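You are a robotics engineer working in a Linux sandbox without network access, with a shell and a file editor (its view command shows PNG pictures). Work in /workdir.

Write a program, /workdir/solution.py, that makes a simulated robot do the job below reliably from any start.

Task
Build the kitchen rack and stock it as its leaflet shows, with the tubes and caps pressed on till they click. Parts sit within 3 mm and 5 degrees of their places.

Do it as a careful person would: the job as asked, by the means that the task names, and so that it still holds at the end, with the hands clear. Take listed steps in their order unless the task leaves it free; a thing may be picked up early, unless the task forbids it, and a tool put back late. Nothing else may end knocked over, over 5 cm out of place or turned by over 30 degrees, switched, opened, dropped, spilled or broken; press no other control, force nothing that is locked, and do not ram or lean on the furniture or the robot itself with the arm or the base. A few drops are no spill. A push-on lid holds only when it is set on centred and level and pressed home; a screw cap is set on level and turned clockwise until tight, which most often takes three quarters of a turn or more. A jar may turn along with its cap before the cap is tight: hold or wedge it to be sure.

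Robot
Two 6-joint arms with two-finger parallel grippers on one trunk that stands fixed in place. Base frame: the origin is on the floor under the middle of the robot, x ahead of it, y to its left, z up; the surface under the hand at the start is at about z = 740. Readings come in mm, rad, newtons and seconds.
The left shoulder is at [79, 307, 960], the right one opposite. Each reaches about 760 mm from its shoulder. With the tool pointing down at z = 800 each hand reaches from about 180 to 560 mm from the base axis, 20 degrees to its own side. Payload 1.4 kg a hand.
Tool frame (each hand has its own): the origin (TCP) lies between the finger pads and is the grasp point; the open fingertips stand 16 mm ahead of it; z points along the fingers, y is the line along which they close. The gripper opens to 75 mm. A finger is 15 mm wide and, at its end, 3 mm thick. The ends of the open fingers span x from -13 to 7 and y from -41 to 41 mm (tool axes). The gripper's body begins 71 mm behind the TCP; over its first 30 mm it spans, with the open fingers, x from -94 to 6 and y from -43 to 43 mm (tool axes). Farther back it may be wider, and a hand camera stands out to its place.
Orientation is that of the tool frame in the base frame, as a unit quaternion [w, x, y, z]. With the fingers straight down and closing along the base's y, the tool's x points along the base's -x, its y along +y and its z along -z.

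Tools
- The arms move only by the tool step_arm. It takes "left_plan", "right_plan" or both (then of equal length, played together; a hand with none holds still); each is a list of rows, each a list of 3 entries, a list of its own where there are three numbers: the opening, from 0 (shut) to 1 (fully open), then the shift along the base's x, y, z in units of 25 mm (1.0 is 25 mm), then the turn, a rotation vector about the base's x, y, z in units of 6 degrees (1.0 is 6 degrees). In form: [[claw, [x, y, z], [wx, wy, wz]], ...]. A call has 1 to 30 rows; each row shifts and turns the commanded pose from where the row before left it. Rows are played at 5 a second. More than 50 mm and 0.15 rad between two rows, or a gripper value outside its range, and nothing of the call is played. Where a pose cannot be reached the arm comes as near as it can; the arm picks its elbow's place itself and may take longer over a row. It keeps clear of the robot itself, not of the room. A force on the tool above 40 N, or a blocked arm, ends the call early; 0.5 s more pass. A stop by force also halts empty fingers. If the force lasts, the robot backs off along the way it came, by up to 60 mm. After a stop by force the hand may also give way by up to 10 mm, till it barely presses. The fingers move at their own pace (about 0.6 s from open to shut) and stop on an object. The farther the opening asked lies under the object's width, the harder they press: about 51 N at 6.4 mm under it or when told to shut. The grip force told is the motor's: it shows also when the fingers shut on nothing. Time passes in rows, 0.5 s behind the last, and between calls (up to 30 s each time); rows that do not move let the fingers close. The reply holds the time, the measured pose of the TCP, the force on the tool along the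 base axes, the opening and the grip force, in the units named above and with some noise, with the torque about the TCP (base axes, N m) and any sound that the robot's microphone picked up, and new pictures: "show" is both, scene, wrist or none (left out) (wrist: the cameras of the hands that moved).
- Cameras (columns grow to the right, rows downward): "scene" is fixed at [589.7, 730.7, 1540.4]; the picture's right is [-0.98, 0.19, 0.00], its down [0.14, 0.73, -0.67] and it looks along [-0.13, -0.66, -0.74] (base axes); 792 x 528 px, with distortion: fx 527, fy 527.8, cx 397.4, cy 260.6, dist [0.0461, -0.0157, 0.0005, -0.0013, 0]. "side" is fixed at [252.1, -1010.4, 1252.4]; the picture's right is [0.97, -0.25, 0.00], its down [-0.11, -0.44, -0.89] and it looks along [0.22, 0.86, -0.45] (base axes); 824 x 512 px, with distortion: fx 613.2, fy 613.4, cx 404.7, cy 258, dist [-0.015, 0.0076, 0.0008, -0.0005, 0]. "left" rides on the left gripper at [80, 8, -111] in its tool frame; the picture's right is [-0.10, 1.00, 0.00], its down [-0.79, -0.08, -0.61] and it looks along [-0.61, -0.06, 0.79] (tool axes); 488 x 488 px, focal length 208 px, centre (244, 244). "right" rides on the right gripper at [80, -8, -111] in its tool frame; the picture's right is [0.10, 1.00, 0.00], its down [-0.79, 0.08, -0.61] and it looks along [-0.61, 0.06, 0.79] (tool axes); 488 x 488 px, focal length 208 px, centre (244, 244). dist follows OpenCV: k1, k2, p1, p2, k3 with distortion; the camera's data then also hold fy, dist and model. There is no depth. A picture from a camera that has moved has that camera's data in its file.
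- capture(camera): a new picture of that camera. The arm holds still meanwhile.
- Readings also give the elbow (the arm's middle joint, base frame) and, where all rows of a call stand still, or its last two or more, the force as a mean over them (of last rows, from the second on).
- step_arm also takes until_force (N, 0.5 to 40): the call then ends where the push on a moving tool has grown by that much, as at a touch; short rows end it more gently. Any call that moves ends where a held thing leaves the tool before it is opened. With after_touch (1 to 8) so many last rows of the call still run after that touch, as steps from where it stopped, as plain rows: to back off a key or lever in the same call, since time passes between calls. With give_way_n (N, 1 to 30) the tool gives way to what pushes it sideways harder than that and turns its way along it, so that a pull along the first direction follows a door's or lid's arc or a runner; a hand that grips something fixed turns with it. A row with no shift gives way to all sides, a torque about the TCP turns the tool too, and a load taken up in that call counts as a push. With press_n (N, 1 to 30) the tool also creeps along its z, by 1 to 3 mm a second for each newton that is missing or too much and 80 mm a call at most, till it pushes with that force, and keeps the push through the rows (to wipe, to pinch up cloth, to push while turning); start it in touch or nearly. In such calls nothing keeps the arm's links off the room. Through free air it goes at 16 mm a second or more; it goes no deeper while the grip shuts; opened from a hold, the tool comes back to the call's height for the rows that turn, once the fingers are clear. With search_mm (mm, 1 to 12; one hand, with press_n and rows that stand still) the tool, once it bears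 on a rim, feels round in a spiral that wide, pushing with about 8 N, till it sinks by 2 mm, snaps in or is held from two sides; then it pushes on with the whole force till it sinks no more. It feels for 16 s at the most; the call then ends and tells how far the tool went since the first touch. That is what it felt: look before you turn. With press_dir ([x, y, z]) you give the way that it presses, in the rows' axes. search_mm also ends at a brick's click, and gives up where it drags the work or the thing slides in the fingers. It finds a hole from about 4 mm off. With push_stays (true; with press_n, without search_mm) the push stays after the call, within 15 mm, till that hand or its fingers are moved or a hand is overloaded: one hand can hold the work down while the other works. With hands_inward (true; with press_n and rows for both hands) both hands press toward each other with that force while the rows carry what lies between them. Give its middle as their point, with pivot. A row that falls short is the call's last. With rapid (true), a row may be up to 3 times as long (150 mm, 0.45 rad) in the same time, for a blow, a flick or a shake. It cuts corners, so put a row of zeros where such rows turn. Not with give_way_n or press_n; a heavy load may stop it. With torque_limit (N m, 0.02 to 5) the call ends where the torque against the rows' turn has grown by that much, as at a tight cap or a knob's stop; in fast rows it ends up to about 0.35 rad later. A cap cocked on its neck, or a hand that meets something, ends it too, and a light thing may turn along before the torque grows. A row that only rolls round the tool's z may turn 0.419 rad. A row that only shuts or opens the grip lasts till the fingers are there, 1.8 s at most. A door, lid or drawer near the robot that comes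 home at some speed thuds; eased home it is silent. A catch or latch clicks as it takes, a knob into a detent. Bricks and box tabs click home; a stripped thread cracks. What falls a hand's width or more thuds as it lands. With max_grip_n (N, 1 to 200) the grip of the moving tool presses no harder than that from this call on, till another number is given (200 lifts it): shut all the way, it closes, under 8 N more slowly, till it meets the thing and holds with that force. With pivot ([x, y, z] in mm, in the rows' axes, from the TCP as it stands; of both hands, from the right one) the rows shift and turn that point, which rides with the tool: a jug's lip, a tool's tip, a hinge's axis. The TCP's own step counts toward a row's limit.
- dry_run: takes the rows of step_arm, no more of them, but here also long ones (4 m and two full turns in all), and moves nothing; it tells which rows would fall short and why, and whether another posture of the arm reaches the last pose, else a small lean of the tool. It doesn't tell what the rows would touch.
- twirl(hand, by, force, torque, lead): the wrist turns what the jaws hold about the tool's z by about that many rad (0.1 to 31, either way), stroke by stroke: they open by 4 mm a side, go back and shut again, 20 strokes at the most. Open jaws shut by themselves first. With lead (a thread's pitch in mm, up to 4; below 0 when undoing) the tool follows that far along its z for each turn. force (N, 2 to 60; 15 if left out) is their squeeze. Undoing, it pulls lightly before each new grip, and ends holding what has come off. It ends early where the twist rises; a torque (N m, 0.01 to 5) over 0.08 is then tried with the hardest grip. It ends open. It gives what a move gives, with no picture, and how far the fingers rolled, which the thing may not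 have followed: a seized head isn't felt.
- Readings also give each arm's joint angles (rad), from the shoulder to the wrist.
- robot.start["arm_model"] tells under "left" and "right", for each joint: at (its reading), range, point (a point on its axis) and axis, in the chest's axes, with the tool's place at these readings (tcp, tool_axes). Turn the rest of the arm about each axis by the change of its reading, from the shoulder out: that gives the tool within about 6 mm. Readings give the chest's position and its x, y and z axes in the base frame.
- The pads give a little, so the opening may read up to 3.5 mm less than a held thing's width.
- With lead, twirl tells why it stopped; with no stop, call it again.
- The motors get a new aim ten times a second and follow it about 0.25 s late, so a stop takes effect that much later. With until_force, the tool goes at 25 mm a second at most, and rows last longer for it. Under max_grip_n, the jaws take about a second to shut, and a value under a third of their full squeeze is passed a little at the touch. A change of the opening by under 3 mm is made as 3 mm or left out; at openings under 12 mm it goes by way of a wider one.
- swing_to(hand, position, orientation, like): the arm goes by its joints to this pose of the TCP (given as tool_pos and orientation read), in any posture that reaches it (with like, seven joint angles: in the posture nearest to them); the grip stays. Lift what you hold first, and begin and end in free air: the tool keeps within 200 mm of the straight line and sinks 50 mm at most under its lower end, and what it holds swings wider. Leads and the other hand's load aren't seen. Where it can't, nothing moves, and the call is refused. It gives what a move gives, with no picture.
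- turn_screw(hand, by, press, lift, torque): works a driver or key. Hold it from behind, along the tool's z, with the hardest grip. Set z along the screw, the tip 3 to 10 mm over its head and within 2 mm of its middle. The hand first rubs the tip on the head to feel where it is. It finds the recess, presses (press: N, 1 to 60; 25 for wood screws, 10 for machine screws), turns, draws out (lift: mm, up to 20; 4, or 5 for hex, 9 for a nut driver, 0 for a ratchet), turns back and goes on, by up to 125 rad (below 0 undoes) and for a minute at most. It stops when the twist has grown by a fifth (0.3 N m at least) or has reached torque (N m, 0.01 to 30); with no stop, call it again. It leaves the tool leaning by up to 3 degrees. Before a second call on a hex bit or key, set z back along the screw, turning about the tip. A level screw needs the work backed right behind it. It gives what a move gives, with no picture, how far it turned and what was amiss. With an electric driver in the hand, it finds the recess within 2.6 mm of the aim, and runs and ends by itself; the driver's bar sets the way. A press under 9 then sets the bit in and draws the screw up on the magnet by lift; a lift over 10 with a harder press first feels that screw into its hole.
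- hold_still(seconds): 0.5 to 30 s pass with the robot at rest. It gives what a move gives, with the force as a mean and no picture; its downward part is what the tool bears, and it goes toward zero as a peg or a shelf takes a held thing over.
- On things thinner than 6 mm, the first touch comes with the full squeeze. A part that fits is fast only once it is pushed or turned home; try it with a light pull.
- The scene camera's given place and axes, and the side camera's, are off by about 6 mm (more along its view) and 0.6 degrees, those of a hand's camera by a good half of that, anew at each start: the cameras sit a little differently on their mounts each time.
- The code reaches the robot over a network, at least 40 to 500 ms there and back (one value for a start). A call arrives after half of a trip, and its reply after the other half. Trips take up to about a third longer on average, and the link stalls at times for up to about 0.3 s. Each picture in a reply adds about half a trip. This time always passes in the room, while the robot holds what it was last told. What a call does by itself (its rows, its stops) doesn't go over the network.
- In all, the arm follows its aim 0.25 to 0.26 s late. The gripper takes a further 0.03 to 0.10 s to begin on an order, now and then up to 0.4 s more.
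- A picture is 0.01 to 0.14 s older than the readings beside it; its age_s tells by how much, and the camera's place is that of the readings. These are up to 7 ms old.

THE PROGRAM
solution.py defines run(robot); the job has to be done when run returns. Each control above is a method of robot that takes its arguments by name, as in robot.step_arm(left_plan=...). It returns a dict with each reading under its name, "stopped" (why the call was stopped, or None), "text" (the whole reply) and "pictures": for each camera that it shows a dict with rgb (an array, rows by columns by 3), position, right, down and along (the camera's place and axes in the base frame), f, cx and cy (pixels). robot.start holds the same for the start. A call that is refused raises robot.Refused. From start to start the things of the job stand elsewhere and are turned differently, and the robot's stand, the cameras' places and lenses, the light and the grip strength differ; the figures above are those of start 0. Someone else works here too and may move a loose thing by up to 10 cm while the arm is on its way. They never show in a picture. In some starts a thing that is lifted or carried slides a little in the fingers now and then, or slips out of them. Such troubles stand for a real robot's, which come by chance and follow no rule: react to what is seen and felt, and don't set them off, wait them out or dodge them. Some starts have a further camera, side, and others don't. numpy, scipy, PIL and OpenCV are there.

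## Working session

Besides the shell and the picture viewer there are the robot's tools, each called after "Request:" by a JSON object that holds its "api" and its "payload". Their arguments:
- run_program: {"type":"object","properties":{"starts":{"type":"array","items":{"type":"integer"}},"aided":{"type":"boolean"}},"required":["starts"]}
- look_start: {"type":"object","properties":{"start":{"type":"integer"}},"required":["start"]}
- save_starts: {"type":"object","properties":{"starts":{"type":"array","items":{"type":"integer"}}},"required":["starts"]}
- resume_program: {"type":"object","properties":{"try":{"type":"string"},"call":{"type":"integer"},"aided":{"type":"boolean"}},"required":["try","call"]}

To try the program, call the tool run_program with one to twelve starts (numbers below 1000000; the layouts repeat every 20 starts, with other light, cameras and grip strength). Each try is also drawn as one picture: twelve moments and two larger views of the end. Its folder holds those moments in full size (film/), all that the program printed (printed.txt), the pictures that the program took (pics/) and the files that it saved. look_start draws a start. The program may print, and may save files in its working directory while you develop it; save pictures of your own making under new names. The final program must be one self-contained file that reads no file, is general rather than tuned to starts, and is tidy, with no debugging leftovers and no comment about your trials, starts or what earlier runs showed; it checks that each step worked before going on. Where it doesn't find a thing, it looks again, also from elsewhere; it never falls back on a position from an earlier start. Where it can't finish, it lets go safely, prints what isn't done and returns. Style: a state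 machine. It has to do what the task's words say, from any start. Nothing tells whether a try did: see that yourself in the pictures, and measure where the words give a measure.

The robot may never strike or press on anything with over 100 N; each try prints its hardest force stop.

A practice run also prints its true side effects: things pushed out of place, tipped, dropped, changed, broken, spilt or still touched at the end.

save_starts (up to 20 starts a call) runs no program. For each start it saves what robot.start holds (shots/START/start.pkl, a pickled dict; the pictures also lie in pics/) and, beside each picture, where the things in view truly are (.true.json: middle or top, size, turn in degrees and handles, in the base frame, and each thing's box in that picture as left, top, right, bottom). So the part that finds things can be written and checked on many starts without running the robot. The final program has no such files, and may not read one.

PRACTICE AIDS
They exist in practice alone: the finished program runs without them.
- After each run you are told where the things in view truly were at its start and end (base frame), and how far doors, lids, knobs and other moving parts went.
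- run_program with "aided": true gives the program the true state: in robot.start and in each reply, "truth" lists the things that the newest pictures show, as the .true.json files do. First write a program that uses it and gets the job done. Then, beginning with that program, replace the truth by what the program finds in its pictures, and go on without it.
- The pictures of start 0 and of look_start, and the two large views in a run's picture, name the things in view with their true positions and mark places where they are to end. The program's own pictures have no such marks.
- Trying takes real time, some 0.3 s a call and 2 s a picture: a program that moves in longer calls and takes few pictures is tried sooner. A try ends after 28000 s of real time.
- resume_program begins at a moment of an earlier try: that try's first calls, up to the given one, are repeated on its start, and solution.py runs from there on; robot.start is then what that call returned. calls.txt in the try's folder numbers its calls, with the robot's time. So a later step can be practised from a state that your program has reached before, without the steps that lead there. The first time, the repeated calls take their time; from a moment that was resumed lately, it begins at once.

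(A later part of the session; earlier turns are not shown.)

View /workdir/runs/046_start114/film.png

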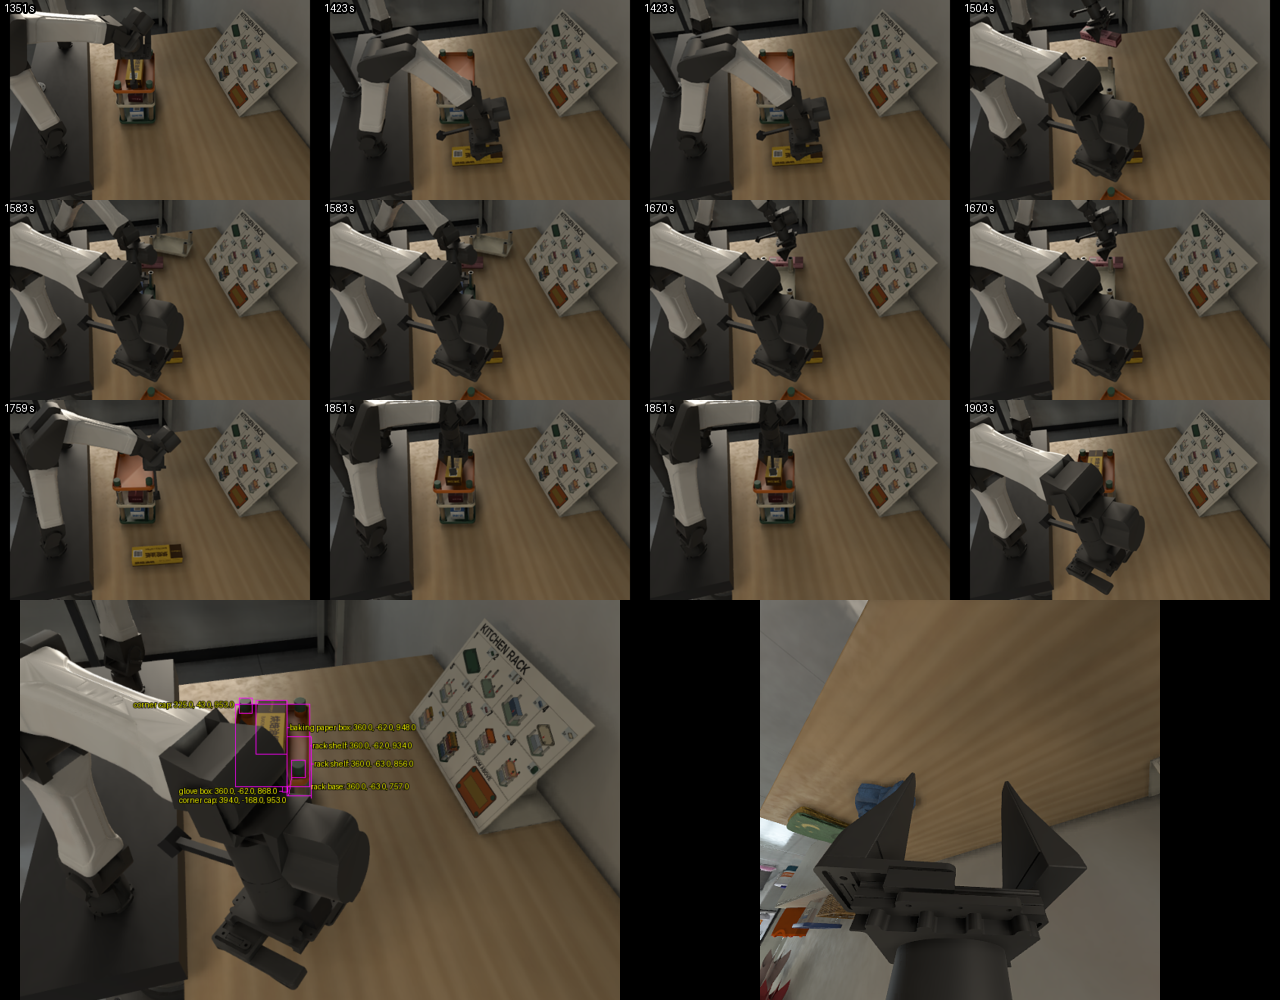

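Request:
{"api": "run_program", "payload": {"starts": [112,115,117,118,119,133,136,126,134,120,123,129], "aided": true}}

```text
start 112: the program ran to its end; ended at 1341 s after 802 calls; force stops 0; side effects: none; picture: runs/047_start112/film.png
truly, at the start (base frame, mm): rack base middle [557.0, 42.0, 757.0], turned -93.0 degrees; rack shelf middle [769.0, 348.0, 762.0], turned 176.0 degrees; rack shelf middle [753.0, -378.0, 762.0], turned -95.0 degrees; food bag box middle [561.0, 413.0, 765.0], turned -63.0 degrees; glove box middle [629.0, -166.0, 758.0], turned -30.0 degrees; baking paper box middle [696.0, 16.0, 760.0], turned -87.0 degrees; long tube middle [295.0, 27.0, 751.0], turned -39.0 degrees; short tube middle [506.0, -312.0, 751.0], turned 103.0 degrees; corner cap middle [328.0, 179.0, 750.0], turned 91.0 degrees; long tube middle [487.0, 225.0, 751.0], turned 176.0 degrees; short tube middle [438.0, 131.0, 751.0], turned -154.0 degrees; corner cap middle [672.0, 234.0, 750.0], turned -13.0 degrees; long tube middle [376.0, 280.0, 751.0], turned -60.0 degrees; short tube middle [428.0, -390.0, 751.0], turned -56.0 degrees; corner cap middle [416.0, -281.0, 750.0], turned 9.0 degrees; long tube middle [580.0, 225.0, 751.0], turned 22.0 degrees
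truly, at the end (base frame, mm): rack base middle [368.0, -2.0, 757.0], turned 180.0 degrees; rack shelf middle [367.0, -3.0, 856.0], turned 180.0 degrees; rack shelf middle [367.0, -3.0, 934.0], turned 0.0 degrees; food bag box middle [369.0, -2.0, 772.0], turned 0.0 degrees; glove box middle [367.0, -3.0, 868.0], turned 0.0 degrees; baking paper box middle [367.0, -2.0, 948.0], turned -1.0 degrees; long tube middle [271.0, -58.0, 804.0], turned 58.0 degrees; short tube middle [463.0, -59.0, 894.0], turned -72.0 degrees; corner cap middle [463.0, 53.0, 953.0], turned 159.0 degrees; long tube middle [463.0, -58.0, 804.0], turned -159.0 degrees; short tube middle [463.0, 53.0, 894.0], turned 72.0 degrees; corner cap middle [271.0, 53.0, 953.0], turned -132.0 degrees; long tube middle [464.0, 54.0, 804.0], turned -133.0 degrees; short tube middle [271.0, -58.0, 894.0], turned -72.0 degrees; corner cap middle [271.0, -59.0, 953.0], turned 120.0 degrees; long tube middle [272.0, 54.0, 804.0], turned 59.0 degrees
The rack is built and stocked.
END t 1341.1 calls 802 cpu 113

start 115: the program ran to its end; ended at 1735 s after 869 calls; force stops 1, the hardest at 40 N; side effects: none; picture: runs/047_start115/film.png
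truly, at the start (base frame, mm): rack base middle [551.0, -40.0, 757.0], turned -90.0 degrees; rack shelf middle [686.0, 338.0, 762.0], turned -70.0 degrees; rack shelf middle [788.0, -370.0, 762.0], turned 8.0 degrees; food bag box middle [435.0, 382.0, 765.0], turned 48.0 degrees; glove box middle [523.0, -231.0, 758.0], turned 15.0 degrees; baking paper box middle [691.0, -95.0, 760.0], turned -92.0 degrees; long tube middle [484.0, 190.0, 751.0], turned 150.0 degrees; short tube middle [261.0, -142.0, 751.0], turned -51.0 degrees; corner cap middle [558.0, 115.0, 750.0], turned -165.0 degrees; long tube middle [237.0, 97.0, 751.0], turned 21.0 degrees; short tube middle [404.0, -119.0, 751.0], turned 15.0 degrees; corner cap middle [281.0, -55.0, 750.0], turned 106.0 degrees; long tube middle [335.0, 31.0, 751.0], turned 167.0 degrees; short tube middle [399.0, -350.0, 751.0], turned 104.0 degrees; corner cap middle [453.0, 115.0, 750.0], turned -143.0 degrees; long tube middle [402.0, 122.0, 751.0], turned 5.0 degrees
truly, at the end (base frame, mm): rack base middle [443.0, -65.0, 757.0], turned -93.0 degrees; rack shelf middle [443.0, -65.0, 856.0], turned -93.0 degrees; rack shelf middle [442.0, -65.0, 934.0], turned 87.0 degrees; food bag box middle [443.0, -64.0, 772.0], turned -92.0 degrees; glove box middle [442.0, -65.0, 868.0], turned 88.0 degrees; baking paper box middle [443.0, -65.0, 948.0], turned -93.0 degrees; long tube middle [392.0, 34.0, 804.0], turned -52.0 degrees; short tube middle [503.0, 29.0, 894.0], turned 102.0 degrees; corner cap middle [382.0, -158.0, 953.0], turned -169.0 degrees; long tube middle [383.0, -158.0, 804.0], turned 65.0 degrees; short tube middle [391.0, 34.0, 894.0], turned -83.0 degrees; corner cap middle [494.0, -163.0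, 953.0], turned 88.0 degrees; long tube middle [504.0, 29.0, 804.0], turned -97.0 degrees; short tube middle [382.0, -158.0, 894.0], turned -124.0 degrees; corner cap middle [503.0, 28.0, 953.0], turned -108.0 degrees; long tube middle [495.0, -163.0, 804.0], turned 111.0 degrees
take: the long tube slipped out
take: things have moved around the short tube
take: the short tube slipped out
The rack is built and stocked.
END t 1734.9 calls 869 cpu 176

start 117: the program ran to its end; ended at 1334 s after 704 calls; force stops 0; side effects: none; picture: runs/047_start117/film.png
truly, at the start (base frame, mm): rack base middle [571.0, 113.0, 757.0], turned -89.0 degrees; rack shelf middle [695.0, 497.0, 762.0], turned 6.0 degrees; rack shelf middle [715.0, -203.0, 762.0], turned -113.0 degrees; food bag box middle [493.0, 370.0, 765.0], turned -95.0 degrees; glove box middle [534.0, -247.0, 758.0], turned 90.0 degrees; baking paper box middle [700.0, 109.0, 760.0], turned -88.0 degrees; long tube middle [420.0, 216.0, 751.0], turned -60.0 degrees; short tube middle [293.0, -284.0, 751.0], turned -93.0 degrees; corner cap middle [277.0, 287.0, 750.0], turned 120.0 degrees; long tube middle [282.0, 387.0, 751.0], turned -157.0 degrees; short tube middle [372.0, -96.0, 751.0], turned 101.0 degrees; corner cap middle [596.0, 328.0, 750.0], turned 134.0 degrees; long tube middle [504.0, 539.0, 751.0], turned -81.0 degrees; short tube middle [369.0, -229.0, 751.0], turned -139.0 degrees; corner cap middle [362.0, 238.0, 750.0], turned -98.0 degrees; long tube middle [329.0, 461.0, 751.0], turned 72.0 degrees
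truly, at the end (base frame, mm): rack base middle [374.0, 85.0, 757.0], turned 180.0 degrees; rack shelf middle [374.0, 85.0, 856.0], turned 0.0 degrees; rack shelf middle [374.0, 85.0, 934.0], turned 0.0 degrees; food bag box middle [375.0, 86.0, 772.0], turned 180.0 degrees; glove box middle [375.0, 83.0, 868.0], turned 0.0 degrees; baking paper box middle [376.0, 84.0, 948.0], turned 0.0 degrees; long tube middle [469.0, 29.0, 804.0], turned 71.0 degrees; short tube middle [278.0, 141.0, 894.0], turned -48.0 degrees; corner cap middle [470.0, 141.0, 953.0], turned 4.0 degrees; long tube middle [278.0, 141.0, 804.0], turned 84.0 degrees; short tube middle [470.0, 141.0, 894.0], turned 83.0 degrees; corner cap middle [278.0, 141.0, 953.0], turned 144.0 degrees; long tube middle [277.0, 29.0, 804.0], turned -12.0 degrees; short tube middle [470.0, 29.0, 894.0], turned 159.0 degrees; corner cap middle [470.0, 29.0, 953.0], turned -114.0 degrees; long tube middle [470.0, 141.0, 804.0], turned 96.0 degrees
take: things have moved around the long tube
release: the yellow box is off its place
The rack is built and stocked.
END t 1333.5 calls 704 cpu 119

start 118: the program ran to its end; ended at 1178 s after 659 calls; force stops 0; side effects: none; picture: runs/047_start118/film.png
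truly, at the start (base frame, mm): rack base middle [561.0, -42.0, 757.0], turned -90.0 degrees; rack shelf middle [660.0, 286.0, 762.0], turned -94.0 degrees; rack shelf middle [689.0, -443.0, 762.0], turned 10.0 degrees; food bag box middle [477.0, 369.0, 765.0], turned 102.0 degrees; glove box middle [429.0, -295.0, 758.0], turned -107.0 degrees; baking paper box middle [693.0, -25.0, 760.0], turned -89.0 degrees; long tube middle [264.0, 52.0, 751.0], turned -62.0 degrees; short tube middle [405.0, -68.0, 751.0], turned -76.0 degrees; corner cap middle [596.0, 129.0, 750.0], turned -40.0 degrees; long tube middle [323.0, 125.0, 751.0], turned 112.0 degrees; short tube middle [532.0, -196.0, 751.0], turned 90.0 degrees; corner cap middle [408.0, 130.0, 750.0], turned -150.0 degrees; long tube middle [489.0, 176.0, 751.0], turned 138.0 degrees; short tube middle [419.0, -490.0, 751.0], turned 34.0 degrees; corner cap middle [442.0, -151.0, 750.0], turned -131.0 degrees; long tube middle [340.0, 252.0, 751.0], turned 155.0 degrees
truly, at the end (base frame, mm): rack base middle [385.0, -40.0, 757.0], turned -172.0 degrees; rack shelf middle [385.0, -40.0, 856.0], turned -172.0 degrees; rack shelf middle [385.0, -40.0, 934.0], turned 8.0 degrees; food bag box middle [385.0, -40.0, 772.0], turned 8.0 degrees; glove box middle [385.0, -40.0, 868.0], turned -171.0 degrees; baking paper box middle [386.0, -39.0, 948.0], turned -172.0 degrees; long tube middle [282.0, 2.0, 804.0], turned 53.0 degrees; short tube middle [472.0, 29.0, 894.0], turned 167.0 degrees; corner cap middle [282.0, 1.0, 953.0], turned -171.0 degrees; long tube middle [488.0, -82.0, 804.0], turned 79.0 degrees; short tube middle [282.0, 2.0, 894.0], turned -40.0 degrees; corner cap middle [472.0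, 30.0, 953.0], turned -168.0 degrees; long tube middle [472.0, 29.0, 804.0], turned 68.0 degrees; short tube middle [488.0, -82.0, 894.0], turned 140.0 degrees; corner cap middle [298.0, -109.0, 953.0], turned 131.0 degrees; long tube middle [298.0, -109.0, 804.0], turned 45.0 degrees
The rack is built and stocked.
END t 1177.6 calls 659 cpu 101

start 119: the program ran to its end; ended at 1697 s after 831 calls; force stops 0; side effects: none; picture: runs/047_start119/film.png
truly, at the start (base frame, mm): rack base middle [550.0, 193.0, 757.0], turned -85.0 degrees; rack shelf middle [657.0, 463.0, 762.0], turned -88.0 degrees; rack shelf middle [711.0, -222.0, 762.0], turned -157.0 degrees; food bag box middle [521.0, 464.0, 765.0], turned -88.0 degrees; glove box middle [501.0, -206.0, 758.0], turned 68.0 degrees; baking paper box middle [709.0, 182.0, 760.0], turned -87.0 degrees; long tube middle [375.0, 156.0, 751.0], turned 14.0 degrees; short tube middle [410.0, -14.0, 751.0], turned 120.0 degrees; corner cap middle [438.0, 324.0, 750.0], turned -92.0 degrees; long tube middle [279.0, 521.0, 751.0], turned -129.0 degrees; short tube middle [376.0, -127.0, 751.0], turned -61.0 degrees; corner cap middle [432.0, 420.0, 750.0], turned -169.0 degrees; long tube middle [382.0, 275.0, 751.0], turned -153.0 degrees; short tube middle [356.0, -307.0, 751.0], turned 64.0 degrees; corner cap middle [421.0, 494.0, 750.0], turned 49.0 degrees; long tube middle [292.0, 306.0, 751.0], turned -49.0 degrees
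truly, at the end (base frame, mm): rack base middle [370.0, 17.0, 757.0], turned 2.0 degrees; rack shelf middle [370.0, 17.0, 856.0], turned -178.0 degrees; rack shelf middle [370.0, 17.0, 934.0], turned -178.0 degrees; food bag box middle [371.0, 17.0, 772.0], turned -179.0 degrees; glove box middle [370.0, 17.0, 868.0], turned 2.0 degrees; baking paper box middle [370.0, 15.0, 948.0], turned 1.0 degrees; long tube middle [275.0, -42.0, 804.0], turned 37.0 degrees; short tube middle [464.0, 75.0, 894.0], turned -140.0 degrees; corner cap middle [464.0, 76.0, 953.0], turned -146.0 degrees; long tube middle [464.0, 75.0, 804.0], turned -141.0 degrees; short tube middle [468.0, -37.0, 894.0], turned -68.0 degrees; corner cap middle [276.0, -42.0, 953.0], turned 91.0 degrees; long tube middle [467.0, -37.0, 804.0], turned -154.0 degrees; short tube middle [276.0, -42.0, 894.0], turned -45.0 degrees; corner cap middle [272.0, 70.0, 953.0], turned -64.0 degrees; long tube middle [272.0, 70.0, 804.0], turned 75.0 degrees
take: things have moved around the short tube
release: the pink box is off its place
bring: the yellow box slipped out
choose: not found: yellow box
The rack is built and stocked.
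END t 1696.7 calls 831 cpu 144

start 133: the program ran to its end; ended at 1843 s after 925 calls; force stops 0; side effects: none; picture: runs/047_start133/film.png
truly, at the start (base frame, mm): rack base middle [560.0, 79.0, 757.0], turned -93.0 degrees; rack shelf middle [717.0, 480.0, 762.0], turned 139.0 degrees; rack shelf middle [760.0, -279.0, 762.0], turned 82.0 degrees; food bag box middle [497.0, 425.0, 765.0], turned -106.0 degrees; glove box middle [496.0, -189.0, 758.0], turned -89.0 degrees; baking paper box middle [699.0, 141.0, 760.0], turned -94.0 degrees; long tube middle [462.0, 246.0, 751.0], turned 106.0 degrees; short tube middle [338.0, 216.0, 751.0], turned -89.0 degrees; corner cap middle [688.0, -24.0, 750.0], turned -7.0 degrees; long tube middle [384.0, 102.0, 751.0], turned 81.0 degrees; short tube middle [633.0, -118.0, 751.0], turned 17.0 degrees; corner cap middle [716.0, 306.0, 750.0], turned 8.0 degrees; long tube middle [262.0, 323.0, 751.0], turned 106.0 degrees; short tube middle [333.0, -111.0, 751.0], turned 134.0 degrees; corner cap middle [372.0, -44.0, 750.0], turned 66.0 degrees; long tube middle [565.0, 282.0, 751.0], turned -67.0 degrees
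truly, at the end (base frame, mm): rack base middle [340.0, -133.0, 757.0], turned -89.0 degrees; rack shelf middle [340.0, -132.0, 856.0], turned 91.0 degrees; rack shelf middle [340.0, -133.0, 934.0], turned 91.0 degrees; food bag box middle [340.0, -132.0, 772.0], turned 91.0 degrees; glove box middle [340.0, -132.0, 868.0], turned -89.0 degrees; baking paper box middle [341.0, -132.0, 948.0], turned -89.0 degrees; long tube middle [397.0, -228.0, 804.0], turned -106.0 degrees; short tube middle [283.0, -37.0, 894.0], turned 67.0 degrees; corner cap middle [395.0, -36.0, 953.0], turned 36.0 degrees; long tube middle [283.0, -37.0, 804.0], turned 55.0 degrees; short tube middle [285.0, -229.0, 894.0], turned -87.0 degrees; corner cap middle [285.0, -229.0, 953.0], turned -94.0 degrees; long tube middle [285.0, -229.0, 804.0], turned 55.0 degrees; short tube middle [397.0, -228.0, 894.0], turned -115.0 degrees; corner cap middle [397.0, -228.0, 953.0], turned 126.0 degrees; long tube middle [395.0, -36.0, 804.0], turned 75.0 degrees
take: the short tube slipped out
choose: not found: short tube
take: the short tube slipped out
bring: the pink box slipped out
bring: the yellow box slipped out
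The rack is built and stocked.
END t 1842.4 calls 925 cpu 180

start 136: the program ran to its end; ended at 1415 s after 863 calls; force stops 0; side effects: none; picture: runs/047_start136/film.png
truly, at the start (base frame, mm): rack base middle [546.0, 22.0, 757.0], turned -87.0 degrees; rack shelf middle [685.0, 382.0, 762.0], turned -116.0 degrees; rack shelf middle [738.0, -385.0, 762.0], turned -4.0 degrees; food bag box middle [507.0, 313.0, 765.0], turned -80.0 degrees; glove box middle [498.0, -411.0, 758.0], turned -180.0 degrees; baking paper box middle [684.0, -7.0, 760.0], turned -85.0 degrees; long tube middle [302.0, 114.0, 751.0], turned 126.0 degrees; short tube middle [259.0, -170.0, 751.0], turned 9.0 degrees; corner cap middle [425.0, 338.0, 750.0], turned -91.0 degrees; long tube middle [334.0, 404.0, 751.0], turned -63.0 degrees; short tube middle [330.0, 7.0, 751.0], turned 138.0 degrees; corner cap middle [403.0, 113.0, 750.0], turned 152.0 degrees; long tube middle [693.0, 186.0, 751.0], turned -17.0 degrees; short tube middle [402.0, -196.0, 751.0], turned -158.0 degrees; corner cap middle [391.0, -79.0, 750.0], turned -171.0 degrees; long tube middle [297.0, 185.0, 751.0], turned 85.0 degrees
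truly, at the end (base frame, mm): rack base middle [369.0, -18.0, 757.0], turned 179.0 degrees; rack shelf middle [369.0, -18.0, 856.0], turned 179.0 degrees; rack shelf middle [369.0, -18.0, 934.0], turned -1.0 degrees; food bag box middle [369.0, -17.0, 772.0], turned 179.0 degrees; glove box middle [369.0, -19.0, 868.0], turned 180.0 degrees; baking paper box middle [370.0, -18.0, 948.0], turned -1.0 degrees; long tube middle [274.0, 40.0, 804.0], turned 74.0 degrees; short tube middle [274.0, 40.0, 894.0], turned -41.0 degrees; corner cap middle [274.0, 40.0, 953.0], turned 140.0 degrees; long tube middle [464.0, -76.0, 804.0], turned 70.0 degrees; short tube middle [272.0, -72.0, 894.0], turned -97.0 degrees; corner cap middle [273.0, -72.0, 953.0], turned 151.0 degrees; long tube middle [466.0, 36.0, 804.0], turned 46.0 degrees; short tube middle [466.0, 36.0, 894.0], turned 155.0 degrees; corner cap middle [465.0, -75.0, 953.0], turned -141.0 degrees; long tube middle [272.0, -72.0, 804.0], turned 48.0 degrees
take: the short tube has turned in the fingers
take: the cap has turned in the fingers
release: the yellow box is off its place
The rack is built and stocked.
END t 1414.7 calls 863 cpu 127

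start 126: the program ran to its end; ended at 1802 s after 929 calls; force stops 0; side effects: none; picture: runs/047_start126/film.png
truly, at the start (base frame, mm): rack base middle [551.0, 110.0, 757.0], turned -90.0 degrees; rack shelf middle [668.0, 392.0, 762.0], turned -90.0 degrees; rack shelf middle [753.0, -274.0, 762.0], turned 99.0 degrees; food bag box middle [518.0, 430.0, 765.0], turned 73.0 degrees; glove box middle [360.0, 80.0, 758.0], turned 43.0 degrees; baking paper box middle [693.0, 70.0, 760.0], turned -92.0 degrees; long tube middle [407.0, 347.0, 751.0], turned -60.0 degrees; short tube middle [599.0, -39.0, 751.0], turned -75.0 degrees; corner cap middle [406.0, 267.0, 750.0], turned -132.0 degrees; long tube middle [559.0, 602.0, 751.0], turned -77.0 degrees; short tube middle [624.0, -105.0, 751.0], turned 57.0 degrees; corner cap middle [379.0, -89.0, 750.0], turned 151.0 degrees; long tube middle [409.0, 454.0, 751.0], turned -129.0 degrees; short tube middle [448.0, -141.0, 751.0], turned -149.0 degrees; corner cap middle [383.0, -203.0, 750.0], turned 126.0 degrees; long tube middle [483.0, 277.0, 751.0], turned -89.0 degrees
truly, at the end (base frame, mm): rack base middle [380.0, 95.0, 757.0], turned 2.0 degrees; rack shelf middle [380.0, 95.0, 856.0], turned -178.0 degrees; rack shelf middle [380.0, 96.0, 934.0], turned -178.0 degrees; food bag box middle [381.0, 95.0, 772.0], turned 2.0 degrees; glove box middle [380.0, 95.0, 868.0], turned 2.0 degrees; baking paper box middle [380.0, 97.0, 948.0], turned -179.0 degrees; long tube middle [282.0, 148.0, 804.0], turned 97.0 degrees; short tube middle [286.0, 37.0, 894.0], turned -69.0 degrees; corner cap middle [474.0, 154.0, 953.0], turned -167.0 degrees; long tube middle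 [286.0, 36.0, 804.0], turned 40.0 degrees; short tube middle [477.0, 42.0, 894.0], turned -127.0 degrees; corner cap middle [285.0, 37.0, 953.0], turned 138.0 degrees; long tube middle [478.0, 42.0, 804.0], turned -162.0 degrees; short tube middle [474.0, 154.0, 894.0], turned 86.0 degrees; corner cap middle [282.0, 149.0, 953.0], turned 161.0 degrees; long tube middle [474.0, 154.0, 804.0], turned 85.0 degrees
take: the base can't be made out
The rack is built and stocked.
END t 1801.8 calls 929 cpu 121

start 134: the program ran to its end; ended at 1683 s after 776 calls; force stops 0; side effects: none; picture: runs/047_start134/film.png
truly, at the start (base frame, mm): rack base middle [551.0, -40.0, 757.0], turned -90.0 degrees; rack shelf middle [656.0, 301.0, 762.0], turned -90.0 degrees; rack shelf middle [623.0, -365.0, 762.0], turned -96.0 degrees; food bag box middle [352.0, 428.0, 765.0], turned -6.0 degrees; glove box middle [398.0, -142.0, 758.0], turned 72.0 degrees; baking paper box middle [712.0, -98.0, 760.0], turned -87.0 degrees; long tube middle [289.0, 230.0, 751.0], turned 146.0 degrees; short tube middle [629.0, -195.0, 751.0], turned -179.0 degrees; corner cap middle [448.0, 120.0, 750.0], turned 93.0 degrees; long tube middle [383.0, 12.0, 751.0], turned -119.0 degrees; short tube middle [466.0, -362.0, 751.0], turned 103.0 degrees; corner cap middle [422.0, 277.0, 750.0], turned -103.0 degrees; long tube middle [416.0, 191.0, 751.0], turned 148.0 degrees; short tube middle [466.0, -282.0, 751.0], turned 136.0 degrees; corner cap middle [716.0, 86.0, 750.0], turned -67.0 degrees; long tube middle [530.0, 201.0, 751.0], turned 174.0 degrees
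truly, at the end (base frame, mm): rack base middle [355.0, -64.0, 757.0], turned -99.0 degrees; rack shelf middle [355.0, -65.0, 856.0], turned -99.0 degrees; rack shelf middle [355.0, -65.0, 934.0], turned -99.0 degrees; food bag box middle [355.0, -64.0, 772.0], turned -100.0 degrees; glove box middle [356.0, -65.0, 868.0], turned 80.0 degrees; baking paper box middle [356.0, -65.0, 948.0], turned -100.0 degrees; long tube middle [426.0, 21.0, 804.0], turned 70.0 degrees; short tube middle [426.0, 21.0, 894.0], turned -105.0 degrees; corner cap middle [395.0, -169.0, 953.0], turned 131.0 degrees; long tube middle [395.0, -168.0, 804.0], turned -87.0 degrees; short tube middle [316.0, 39.0, 894.0], turned -66.0 degrees; corner cap middle [316.0, 39.0, 953.0], turned 140.0 degrees; long tube middle [284.0, -150.0, 804.0], turned 43.0 degrees; short tube middle [284.0, -150.0, 894.0], turned -64.0 degrees; corner cap middle [284.0, -151.0, 953.0], turned -173.0 degrees; long tube middle [316.0, 40.0, 804.0], turned 80.0 degrees
bring: the pink box slipped out
choose: not found: pink box
The rack is built and stocked.
END t 1683.1 calls 776 cpu 123

start 120: the program ran to its end; ended at 1335 s after 747 calls; force stops 0; side effects: none; picture: runs/047_start120/film.png
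truly, at the start (base frame, mm): rack base middle [535.0, -65.0, 757.0], turned -98.0 degrees; rack shelf middle [652.0, 285.0, 762.0], turned -95.0 degrees; rack shelf middle [721.0, -418.0, 762.0], turned -113.0 degrees; food bag box middle [495.0, 255.0, 765.0], turned -75.0 degrees; glove box middle [453.0, -313.0, 758.0], turned -97.0 degrees; baking paper box middle [689.0, -55.0, 760.0], turned -92.0 degrees; long tube middle [674.0, 107.0, 751.0], turned 58.0 degrees; short tube middle [282.0, -424.0, 751.0], turned -72.0 degrees; corner cap middle [301.0, -134.0, 750.0], turned 18.0 degrees; long tube middle [335.0, 169.0, 751.0], turned -106.0 degrees; short tube middle [545.0, -366.0, 751.0], turned -137.0 degrees; corner cap middle [499.0, 111.0, 750.0], turned 19.0 degrees; long tube middle [362.0, 61.0, 751.0], turned -7.0 degrees; short tube middle [358.0, -499.0, 751.0], turned -4.0 degrees; corner cap middle [407.0, -58.0, 750.0], turned -57.0 degrees; long tube middle [306.0, 377.0, 751.0], turned 164.0 degrees
truly, at the end (base frame, mm): rack base middle [342.0, 132.0, 757.0], turned -89.0 degrees; rack shelf middle [342.0, 132.0, 856.0], turned -89.0 degrees; rack shelf middle [342.0, 132.0, 934.0], turned -89.0 degrees; food bag box middle [343.0, 133.0, 772.0], turned -89.0 degrees; glove box middle [342.0, 132.0, 868.0], turned -89.0 degrees; baking paper box middle [341.0, 134.0, 948.0], turned -88.0 degrees; long tube middle [288.0, 35.0, 804.0], turned 69.0 degrees; short tube middle [397.0, 229.0, 894.0], turned -78.0 degrees; corner cap middle [287.0, 35.0, 953.0], turned 52.0 degrees; long tube middle [285.0, 227.0, 804.0], turned 90.0 degrees; short tube middle [285.0, 227.0, 894.0], turned -68.0 degrees; corner cap middle [397.0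, 229.0, 953.0], turned 145.0 degrees; long tube middle [397.0, 228.0, 804.0], turned -126.0 degrees; short tube middle [288.0, 35.0, 894.0], turned -66.0 degrees; corner cap middle [399.0, 37.0, 953.0], turned -85.0 degrees; long tube middle [400.0, 36.0, 804.0], turned 83.0 degrees
The rack is built and stocked.
END t 1335.2 calls 747 cpu 109

start 123: the program ran to its end; ended at 1591 s after 912 calls; force stops 0; side effects: none; picture: runs/047_start123/film.png
truly, at the start (base frame, mm): rack base middle [614.0, 82.0, 757.0], turned 87.0 degrees; rack shelf middle [702.0, 365.0, 762.0], turned -95.0 degrees; rack shelf middle [563.0, -223.0, 762.0], turned -84.0 degrees; food bag box middle [563.0, 321.0, 765.0], turned -90.0 degrees; glove box middle [365.0, -400.0, 758.0], turned -8.0 degrees; baking paper box middle [760.0, -31.0, 760.0], turned -89.0 degrees; long tube middle [423.0, 149.0, 751.0], turned -110.0 degrees; short tube middle [366.0, 28.0, 751.0], turned 64.0 degrees; corner cap middle [327.0, 316.0, 750.0], turned -122.0 degrees; long tube middle [458.0, 371.0, 751.0], turned 97.0 degrees; short tube middle [461.0, 5.0, 751.0], turned -119.0 degrees; corner cap middle [464.0, 223.0, 750.0], turned 162.0 degrees; long tube middle [576.0, 493.0, 751.0], turned 174.0 degrees; short tube middle [497.0, -82.0, 751.0], turned 25.0 degrees; corner cap middle [491.0, 280.0, 750.0], turned 120.0 degrees; long tube middle [406.0, 285.0, 751.0], turned -100.0 degrees
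truly, at the end (base frame, mm): rack base middle [344.0, -139.0, 757.0], turned 89.0 degrees; rack shelf middle [344.0, -139.0, 856.0], turned -91.0 degrees; rack shelf middle [344.0, -139.0, 934.0], turned -91.0 degrees; food bag box middle [344.0, -140.0, 772.0], turned 89.0 degrees; glove box middle [344.0, -139.0, 868.0], turned 89.0 degrees; baking paper box middle [345.0, -139.0, 948.0], turned -92.0 degrees; long tube middle [291.0, -42.0, 804.0], turned 65.0 degrees; short tube middle [286.0, -234.0, 894.0], turned -77.0 degrees; corner cap middle [286.0, -234.0, 953.0], turned -180.0 degrees; long tube middle [403.0, -45.0, 804.0], turned -43.0 degrees; short tube middle [398.0, -236.0, 894.0], turned -104.0 degrees; corner cap middle [398.0, -237.0, 953.0], turned -176.0 degrees; long tube middle [398.0, -237.0, 804.0], turned 52.0 degrees; short tube middle [403.0, -45.0, 894.0], turned 80.0 degrees; corner cap middle [291.0, -42.0, 953.0], turned 6.0 degrees; long tube middle [286.0, -234.0, 804.0], turned 53.0 degrees
tow: things have moved around the short tube
The rack is built and stocked.
END t 1590.8 calls 912 cpu 135

start 129: the program ran to its end; ended at 1200 s after 711 calls; force stops 0; side effects: none; picture: runs/047_start129/film.png
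truly, at the start (base frame, mm): rack base middle [551.0, 110.0, 757.0], turned -90.0 degrees; rack shelf middle [688.0, 509.0, 762.0], turned -10.0 degrees; rack shelf middle [662.0, -160.0, 762.0], turned -87.0 degrees; food bag box middle [487.0, 489.0, 765.0], turned -85.0 degrees; glove box middle [333.0, 38.0, 758.0], turned -2.0 degrees; baking paper box middle [689.0, 132.0, 760.0], turned 100.0 degrees; long tube middle [244.0, 342.0, 751.0], turned -140.0 degrees; short tube middle [446.0, -218.0, 751.0], turned -107.0 degrees; corner cap middle [620.0, 373.0, 750.0], turned -171.0 degrees; long tube middle [379.0, 355.0, 751.0], turned 177.0 degrees; short tube middle [344.0, 190.0, 751.0], turned 92.0 degrees; corner cap middle [523.0, -81.0, 750.0], turned -121.0 degrees; long tube middle [226.0, 402.0, 751.0], turned 57.0 degrees; short tube middle [422.0, -298.0, 751.0], turned 43.0 degrees; corner cap middle [303.0, -40.0, 750.0], turned -55.0 degrees; long tube middle [259.0, 140.0, 751.0], turned -141.0 degrees
truly, at the end (base frame, mm): rack base middle [394.0, 105.0, 757.0], turned -90.0 degrees; rack shelf middle [393.0, 105.0, 856.0], turned -90.0 degrees; rack shelf middle [393.0, 105.0, 934.0], turned -90.0 degrees; food bag box middle [395.0, 105.0, 772.0], turned 90.0 degrees; glove box middle [394.0, 105.0, 868.0], turned 90.0 degrees; baking paper box middle [393.0, 105.0, 948.0], turned 90.0 degrees; long tube middle [337.0, 201.0, 804.0], turned 116.0 degrees; short tube middle [450.0, 9.0, 894.0], turned -77.0 degrees; corner cap middle [338.0, 9.0, 953.0], turned 147.0 degrees; long tube middle [449.0, 201.0, 804.0], turned 111.0 degrees; short tube middle [449.0, 201.0, 894.0], turned 96.0 degrees; corner cap middle [450.0,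 9.0, 953.0], turned -79.0 degrees; long tube middle [338.0, 9.0, 804.0], turned 64.0 degrees; short tube middle [338.0, 8.0, 894.0], turned -65.0 degrees; corner cap middle [337.0, 201.0, 953.0], turned -127.0 degrees; long tube middle [450.0, 9.0, 804.0], turned 82.0 degrees
The rack is built and stocked.
END t 1200.2 calls 711 cpu 106
```

```bash
cd /workdir; for d in runs/047_start*; do echo $d; grep "BOX" $d/log.txt | cut -c1-70 | tr '\n' ';' | sed 's/   BOX //g; s/ box//g; s/sight[^;]*;/| /g'; echo; done; cd dev; cat bx.py | head -20; OMP_NUM_THREADS=1 python3 bx.py 047 | cut -c1-200 | head -30
```

```text
runs/047_start112
blue True [1.4 0.5] -0.1 | pink True [-0.  -1.6] 0.4 | 
runs/047_start115
blue True [ 0.5 -0.7] 0.2 | pink True [-0.4 -0.3] -0.5 | 
runs/047_start117
blue True [0.7 1.9] 0.7 | pink True [ 1.9 -2.2] 0.3 | blue True [2.1 1. ] -0.3 | pink True [ 1.6 -2.5] 0.5 | blue True [1.5 5.2] -0.4 | pink True [ 1.1 -1.9] -0.1 | 
runs/047_start118
blue True [-0.6 -0.1] -0.4 | pink True [-0.2 -0.6] 0.8 | 
runs/047_start119
blue True [0.9 1.4] 0.4 | pink True [-1.3 -0.4] -0.4 | 
runs/047_start120
blue True [ 1.  -1.5] -0.5 | pink True [-0.2  0.3] 0.1 | 
runs/047_start123
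blue True [ 0.1 -1.9] 1.7 | pink True [-0.6 -0. ] -0.9 | 
runs/047_start126
blue True [ 2.  -0.4] -0.1 | pink True [-2.2  1.2] -0.6 | blue True [ 1.6 -0.7] -0.1 | pink True [-2.   2.3] -0.3 | blue True [ 0.9 -0.9] 0.1 | pink True [-1.9  3.5] -0.4 | blue True [ 1.5 -1. ] -0.0 | pink True [-1.   0.1] -0.1 | 
runs/047_start129
blue True [-0.4 -3.4] -0.7 | pink True [-1.3 -0. ] 0.3 | blue True [ 0.3 -2.6] 0.5 | pink True [-0.4  0. ] -0.0 | blue True [-0.3 -1.9] 0.1 | pink True [-2.2  0.2] 0.3 | 
runs/047_start133
blue True [ 0.2 -1. ] -0.7 | pink True [-0.1  0.3] -0.2 | 
runs/047_start134
blue True [ 0.8 -1.5] 0.6 | pink True [0.6 0. ] 0.1 | 
runs/047_start136
blue True [0.2 0.5] -0.8 | pink True [ -0.  -11.2] 8.6 | blue True [0.2 2. ] -0.1 | pink True [ 1.5 -2.6] 1.3 | blue True [0.6 0.5] -0.4 | pink True [ 0.3 -0.2] 1.4 | 
from snap import *
import re,os
NAME={'blue box':'food bag box','pink box':'glove box','yellow box':'baking paper box'}
rows=[]
for d in sorted(sum((glob.glob(f'/workdir/runs/{r}_start*') for r in sys.argv[1:]),[])):
    run=d.split('/')[-1].replace('start','')
    if not os.path.exists(d+'/log.txt') or not snaps(run): continue
    L=open(d+'/log.txt').read().split('\n');S=[l for l in L if l.startswith('== ')];N=snaps(run)
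    for i,l in enumerate(S):
        m=re.match(r'== #(\d+) \S+ take (\w+ box) (\w+) .* (base|beige shelf|orange shelf) grip (\d+)',l)
        if not m: continue
        st=[s.split()[3] for s in S[i:i+5]]
        if st[1:4]!=['bring','fit','release']: continue
        end=int(S[i+4].split()[1][1:]);rel=int(S[i+3].split()[1][1:]);n=[k for k in N if k<=end][-1]
        c,p=snap(run,n);mv=c.move;box=mv.part;T=c.reply['truth']
        tb=[t for t in T if t['name']==NAME[box.kind]];tt=sorted([t for t in T if t['name'] in('rack base','rack shelf')],key=lambda t:norm(t['centre']-mv.tray.middle))
        if not tb or not tt: continue
        e=(np.array(tb[0]['centre'])-tt[0]['centre'])*(1,1,0);tool=mv.arm.pose;y=unit(tool[:3,1]*(1,1,0));x=np.cross(y,Z);x*=np.sign(x@tool[:3,0])
        b0=(box.place-mv.tray.place)*(1,1,0)
        c.measure(p,mv.tray,RACK_SLIPS)
047_112 # 371 blue l g15 lean 35 true x -1.0 y  0.0 seen x -0.6 y -0.1 q0.95 n 67 dyaw 0 cho 
047_112 # 602 pink r g15 lean 35 true x -0.0 y  1.0 seen x  1.0 y  0.5 q0.80 n 67 dyaw 0 cho 
047_112 # 799 yell l g21 lean 54 true x  0.0 y  1.0 seen x  1.5 y  0.3 q0.75 n 61 dyaw -1 cho 
047_115 # 427 blue l g12 lean 26 true x -0.0 y -1.0 seen x  0.3 y -0.4 q0.94 n 62 dyaw 0 cho 
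047_115 # 661 pink r g12 lean 24 true x  0.0 y -1.0 seen x  0.8 y -0.9 q0.85 n 86 dyaw 1 cho 
047_115 # 866 yell r g15 lean 36 true x -0.0 y  1.0 seen x -0.1 y  0.7 q0.69 n 70 dyaw 0 cho 
047_117 # 256 blue l g12 lean 26 true x -1.0 y  1.0 seen x -1.1 y  0.9 q0.95 n 68 dyaw 0 cho 
047_117 # 479 pink r g12 lean 25 true x -1.0 y  2.0 seen x -0.2 y  1.5 q0.86 n 80 dyaw 0 cho <<<
047_117 # 668 yell l g21 lean 54 true x -0.0 y -2.0 seen x  1.1 y -2.0 q0.77 n 59 dyaw -1 rec 
047_117 # 694 yell l g12 lean 26 true x -2.0 y -1.0 seen x -1.0 y -0.4 q0.84 n 64 dyaw 0 cho <<<
047_118 # 282 blue l g12 lean 25 true x  0.9 y  1.1 seen x  0.5 y  0.3 q0.95 n 88 dyaw 0 cho 
047_118 # 470 pink r g12 lean 25 true x  0.0 y -0.0 seen x  0.8 y  0.1 q0.87 n 86 dyaw 0 cho 
047_118 # 656 yell r g12 lean 26 true x -1.1 y -0.8 seen x  0.3 y -0.8 q0.77 n 86 dyaw 0 cho 
047_119 # 352 blue l g12 lean 25 true x -1.0 y  1.0 seen x -0.5 y  0.5 q0.93 n 66 dyaw 0 cho 
047_119 # 564 pink r g12 lean 24 true x  1.0 y -0.0 seen x  2.0 y -0.7 q0.80 n 64 dyaw 1 rec 
047_119 # 594 pink l g12 lean 25 true x  0.0 y  0.0 seen x  0.2 y  0.9 q0.79 n 72 dyaw 1 cho 
047_119 # 828 yell l g18 lean 46 true x  0.0 y -2.0 seen x  0.9 y -0.9 q0.83 n 57 dyaw -1 cho 
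047_120 # 301 blue l g12 lean 25 true x  1.0 y  1.0 seen x  0.7 y  0.7 q0.92 n 88 dyaw 0 cho 
047_120 # 533 pink r g15 lean 35 true x  0.0 y -0.0 seen x -0.4 y  0.1 q0.79 n 65 dyaw 0 cho 
047_120 # 744 yell r g21 lean 55 true x -2.0 y -0.9 seen x -0.7 y -1.3 q0.53 n 59 dyaw 1 cho <<<
047_123 # 492 blue l g12 lean 25 true x -1.0 y  0.0 seen x  0.0 y -0.6 q0.96 n 76 dyaw -1 cho 
047_123 # 699 pink r g12 lean 25 true x -0.0 y  1.0 seen x  0.1 y  0.1 q0.77 n 72 dyaw 0 cho 
047_123 # 909 yell r g22 lean 52 true x -0.0 y  1.0 seen x -0.0 y -0.0 q0.44 n 72 dyaw -1 cho 
047_126 # 346 blue l g12 lean 26 true x -1.0 y -1.0 seen x -0.3 y -0.8 q0.95 n 66 dyaw 0 cho 
047_126 # 575 pink r g12 lean 25 true x -1.0 y  2.0 seen x -0.0 y  1.3 q0.86 n 80 dyaw 0 cho <<<
047_126 # 796 yell r g15 lean 36 true x  0.0 y -0.0 seen x  0.9 y -0.1 q0.83 n 66 dyaw 1 cho 
047_126 # 871 pink l g12 lean 26 true x  0.0 y  0.0 seen x  0.4 y  0.3 q0.85 n 80 dyaw 0 cho 
047_126 # 926 yell l g12 lean 26 true x  0.0 y  1.0 seen x  0.6 y  1.2 q0.84 n 68 dyaw -1 cho 
047_129 # 297 blue l g12 lean 25 true x  0.0 y  2.0 seen x  0.8 y  1.4 q0.97 n 78 dyaw 0 cho 
047_129 # 509 pink r g15 lean 33 true x -1.0 y  1.0 seen x -0.3 y -0.2 q0.82 n 64 dyaw 0 cho 
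```

```bash
cd /workdir; for s in 119 133 134; do grep -n -B7 -A1 "box slipped out" runs/047_start$s/log.txt | cut -c1-260; echo; done
```

```text
515-  look #765 l yellow b q0.70 n62 s1.0 f0.48 v0.73 [-1.6  2.  -0.5][-0.   0.1 -0.2] T[-6 12  0]y1t0/0
516-  look #767 l yellow b q0.61 n74 s2.3 [ 1.8 -0.6  0.7][0.  0.2 0.1] T[-6 11  0]y1t0/0 | yellow b NO q0.61 n74 s1.1 f0.67 v0.97 [ 2.  -0.8  0.8][-0.1  0.   0.2] T[-6 12  0]y1t0/0
517-    #773 t1532.1  lead [ 0.3 -1.1 -0. ] F[-0.7 -0.  -0.3] w54.7 g14.2
518-  look #775 l yellow b q0.89 n38 s1.8 [-0.9 -0.1 -0.7][-0.3  0.4  0.6] T[-8 11  0]y0t0/0
519-== #775 t1535.5 bring 
520-   ?? #776 stopped in row 10 (left hand): the held thing left the tool; the commanded pose is now the measured one
521-   !! #776 t1541.5 stopped in row 10 (left hand): the held thing left the tool; the commanded pose is now the measured one thud
522:bring: the yellow box slipped out
523-== #776 t1541.5 recover 

477-  look #655 r pink box q0.87 n86 s1.0 f0.68 v1.00 [-1.3  0.8  1.1][-0.1 -0.1 -0.3] T[8 6 0]y2t0/0
478-  look #657 r pink box q0.84 n85 s1.0 f0.62 v1.00 [-0.1  0.7  0. ][ 0. -0.  0.] T[8 6 0]y2t0/0
479-    #659 t1346.5  lead [-0.3 -1.4 -0.6] F[ 0.1 -1.4  2.1] w54.9 g12.8
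480-  look #661 r pink box q0.94 n74 s0.5 [ 0.6  0.1 -0. ][ 0.  -0.1 -0. ] T[ 8  6 -1]y2t0/0
481-== #661 t1349.8 bring 
482-   ?? #662 stopped in row 5 (right hand): the held thing left the tool; the commanded pose is now the measured one
483-   !! #662 t1353.4 stopped in row 5 (right hand): the held thing left the tool; the commanded pose is now the measured one 
484:bring: the pink box slipped out
485-== #662 t1353.4 recover 
--
624-  look #865 l yellow b q0.86 n65 s1.1 f0.67 v0.85 [-0.1 -1.1 -0.5][-0.1 -0.2 -0.3] T[-12   9   0]y1t0/0
625-  look #867 l yellow b q0.79 n77 s1.6 f0.54 v1.00 [ 0.4 -0.3  0.1][ 0.   0.2 -0.1] T[-13  10   0]y1t0/0
626-    #873 t1737.3  lead [-0.2 -0.4  0.8] F[-2.2  0.7  0.1] w54.9 g13.7
627-  look #875 l yellow b q0.71 n69 s1.0 [ 0.9 -0.1  0.1][-0.3 -0.   0.1] T[-13   8  -1]y1t1/1
628-== #875 t1740.8 bring 
629-   ?? #876 stopped in row 11 (left hand): the held thing left the tool; the commanded pose is now the measured one
630-   !! #876 t1745.6 stopped in row 11 (left hand): the held thing left the tool; the commanded pose is now the measured one thud
631:bring: the yellow box slipped out
632-== #876 t1745.6 recover 

350-  look #479 r pink box q0.90 n86 s0.6 f0.77 v1.00 [ 1.1  0.3 -0.1][ 0.1 -0.1 -0.1] T[14  9  0]y1t0/0
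351-  look #481 r pink box q0.88 n84 s1.0 f0.69 v1.00 [-0.   0.5 -0. ][0.1 0.2 0.1] T[14  9  0]y1t0/0
352-    #483 t1050.7  lead [ 0.7 -0.6 -1.2] F[-1.4  1.9  1. ] w54.7 g14.0
353-  look #485 r pink box NO q0.18 n74 s1.2 [ 1.5 -0.1  0. ][-0.1 -0.1  0.1] T[ 14  10 -28]y0t2/0 | pink box NO q0.21 n73 s3.8 [ 0.4 -0.  -2.1][-0.2 -6.9 -0.1] T[ 14  10 -28]y0t2/0 | pink box NO q0.90 n78 s6.9 [  0.8   0.  -28.7][-0.1 -2.1 -0.1] T[ 14  10 -28
354-== #485 t1054.9 bring 
355-   ?? #486 stopped in row 21 (right hand): the held thing left the tool; the commanded pose is now the measured one
356-   !! #486 t1063.3 stopped in row 21 (right hand): the held thing left the tool; the commanded pose is now the measured one thud
357:bring: the pink box slipped out
358-== #486 t1063.3 recover 
```

```bash
cd /workdir; ls runs/047_start134 | grep -v "^s[0-9]\|^v[0-9]\|^ck"; for r in $(ls runs | cut -c1-3 | uniq); do n=$(ls -d runs/${r}_* | wc -l); echo "$r n=$n boxgrip=$(cat runs/${r}_*/log.txt 2>/dev/null | grep -o 'w5[345]\.[0-9] g[0-9.]*' | awk '{print int(substr($2,2)/5)*5}' | sort | uniq -c | sort -rn | head -1 | awk '{print $2}') $(cat runs/${r}_*/log.txt 2>/dev/null | grep -o '^[a-z]*: the .* slipped out' | sed 's/.*: the //; s/ slipped out//' | sort | uniq -c | tr -s ' ' | tr '\n' ',')"; done | awk '$2!="n=1"'; ls dev; grep -n "HOVER\b" src/p5_space.py src/p7_plan.py | head -5
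```

```text
calls.txt
film
film.png
joints.pkl
log.txt
pics
printed.txt
solution.py
005 n=3 boxgrip= 
013 n=2 boxgrip= 
018 n=6 boxgrip= 
019 n=8 boxgrip= 
020 n=4 boxgrip= 
021 n=2 boxgrip= 
022 n=4 boxgrip= 
023 n=4 boxgrip= 
024 n=2 boxgrip=10 
026 n=4 boxgrip=10 
027 n=6 boxgrip= 
029 n=8 boxgrip=10 
030 n=10 boxgrip=10  2 base,
031 n=8 boxgrip=10 
032 n=12 boxgrip=10  1 base, 1 blue box,
035 n=4 boxgrip=10  1 short tube,
036 n=12 boxgrip=10  1 base, 1 orange shelf, 1 short tube,
038 n=2 boxgrip= 
039 n=12 boxgrip=10  1 base, 1 yellow box,
047 n=12 boxgrip=10  1 long tube, 2 pink box, 3 short tube, 2 yellow box,
R.txt
__pycache__
ba0.py
bal.py
bt.py
bx.py
cal0.py
cal1.py
cal2.py
calib.py
cb.py
col0.py
core.py
cov0.py
d70.py
det0.py
det1.py
det10.py
det2.py
det3.py
det4.py
det5.py
det6.py
det7.py
det8.py
det9.py
ed.py
ekf0.py
ev.sh
f.sh
fal0.py
fal1.py
fe.py
fing.py
fing2.py
first.py
fit0.py
fric0.py
held.pkl
jolt.py
kin.py
lab.py
len0.py
lg.sh
lu.py
mont.py
mot.py
near.py
ov.py
ovs.py
plan0.py
pr.py
pr2.py
pr3.py
pr4.py
pt.py
pull.py
reach0.py
reach1.py
reach2.py
resume.txt
rt.py
sb.py
sb.sh
sb2.py
sb3.py
sh.py
sim0.py
sim1.py
sim2.py
sim3.py
sim4.py
sim5.py
sim6.py
site0.py
sl.py
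sl2.py
smoke.py
snap.py
snaps.py
solution_clean_038.py
sp.py
sr.py
sv.py
t1.py
t2.py
t3.py
t4.py
t63.py
tb.py
th.py
tr.sh
trace.py
tri.py
truth.py
v0.py
variant.txt
variants.py
vv.py
x_jolt.py
y0.py
y1.py
y2.py
src/p7_plan.py:3:HOVER = 45.0
src/p7_plan.py:133:    slack = np.minimum(slack, arm.joints(moved(tools, Z * HOVER))[1] + 4)
src/p7_plan.py:144:        on_the_way = places + Z * np.array([0, 14, 28, HOVER])[:, None, None, None]
```

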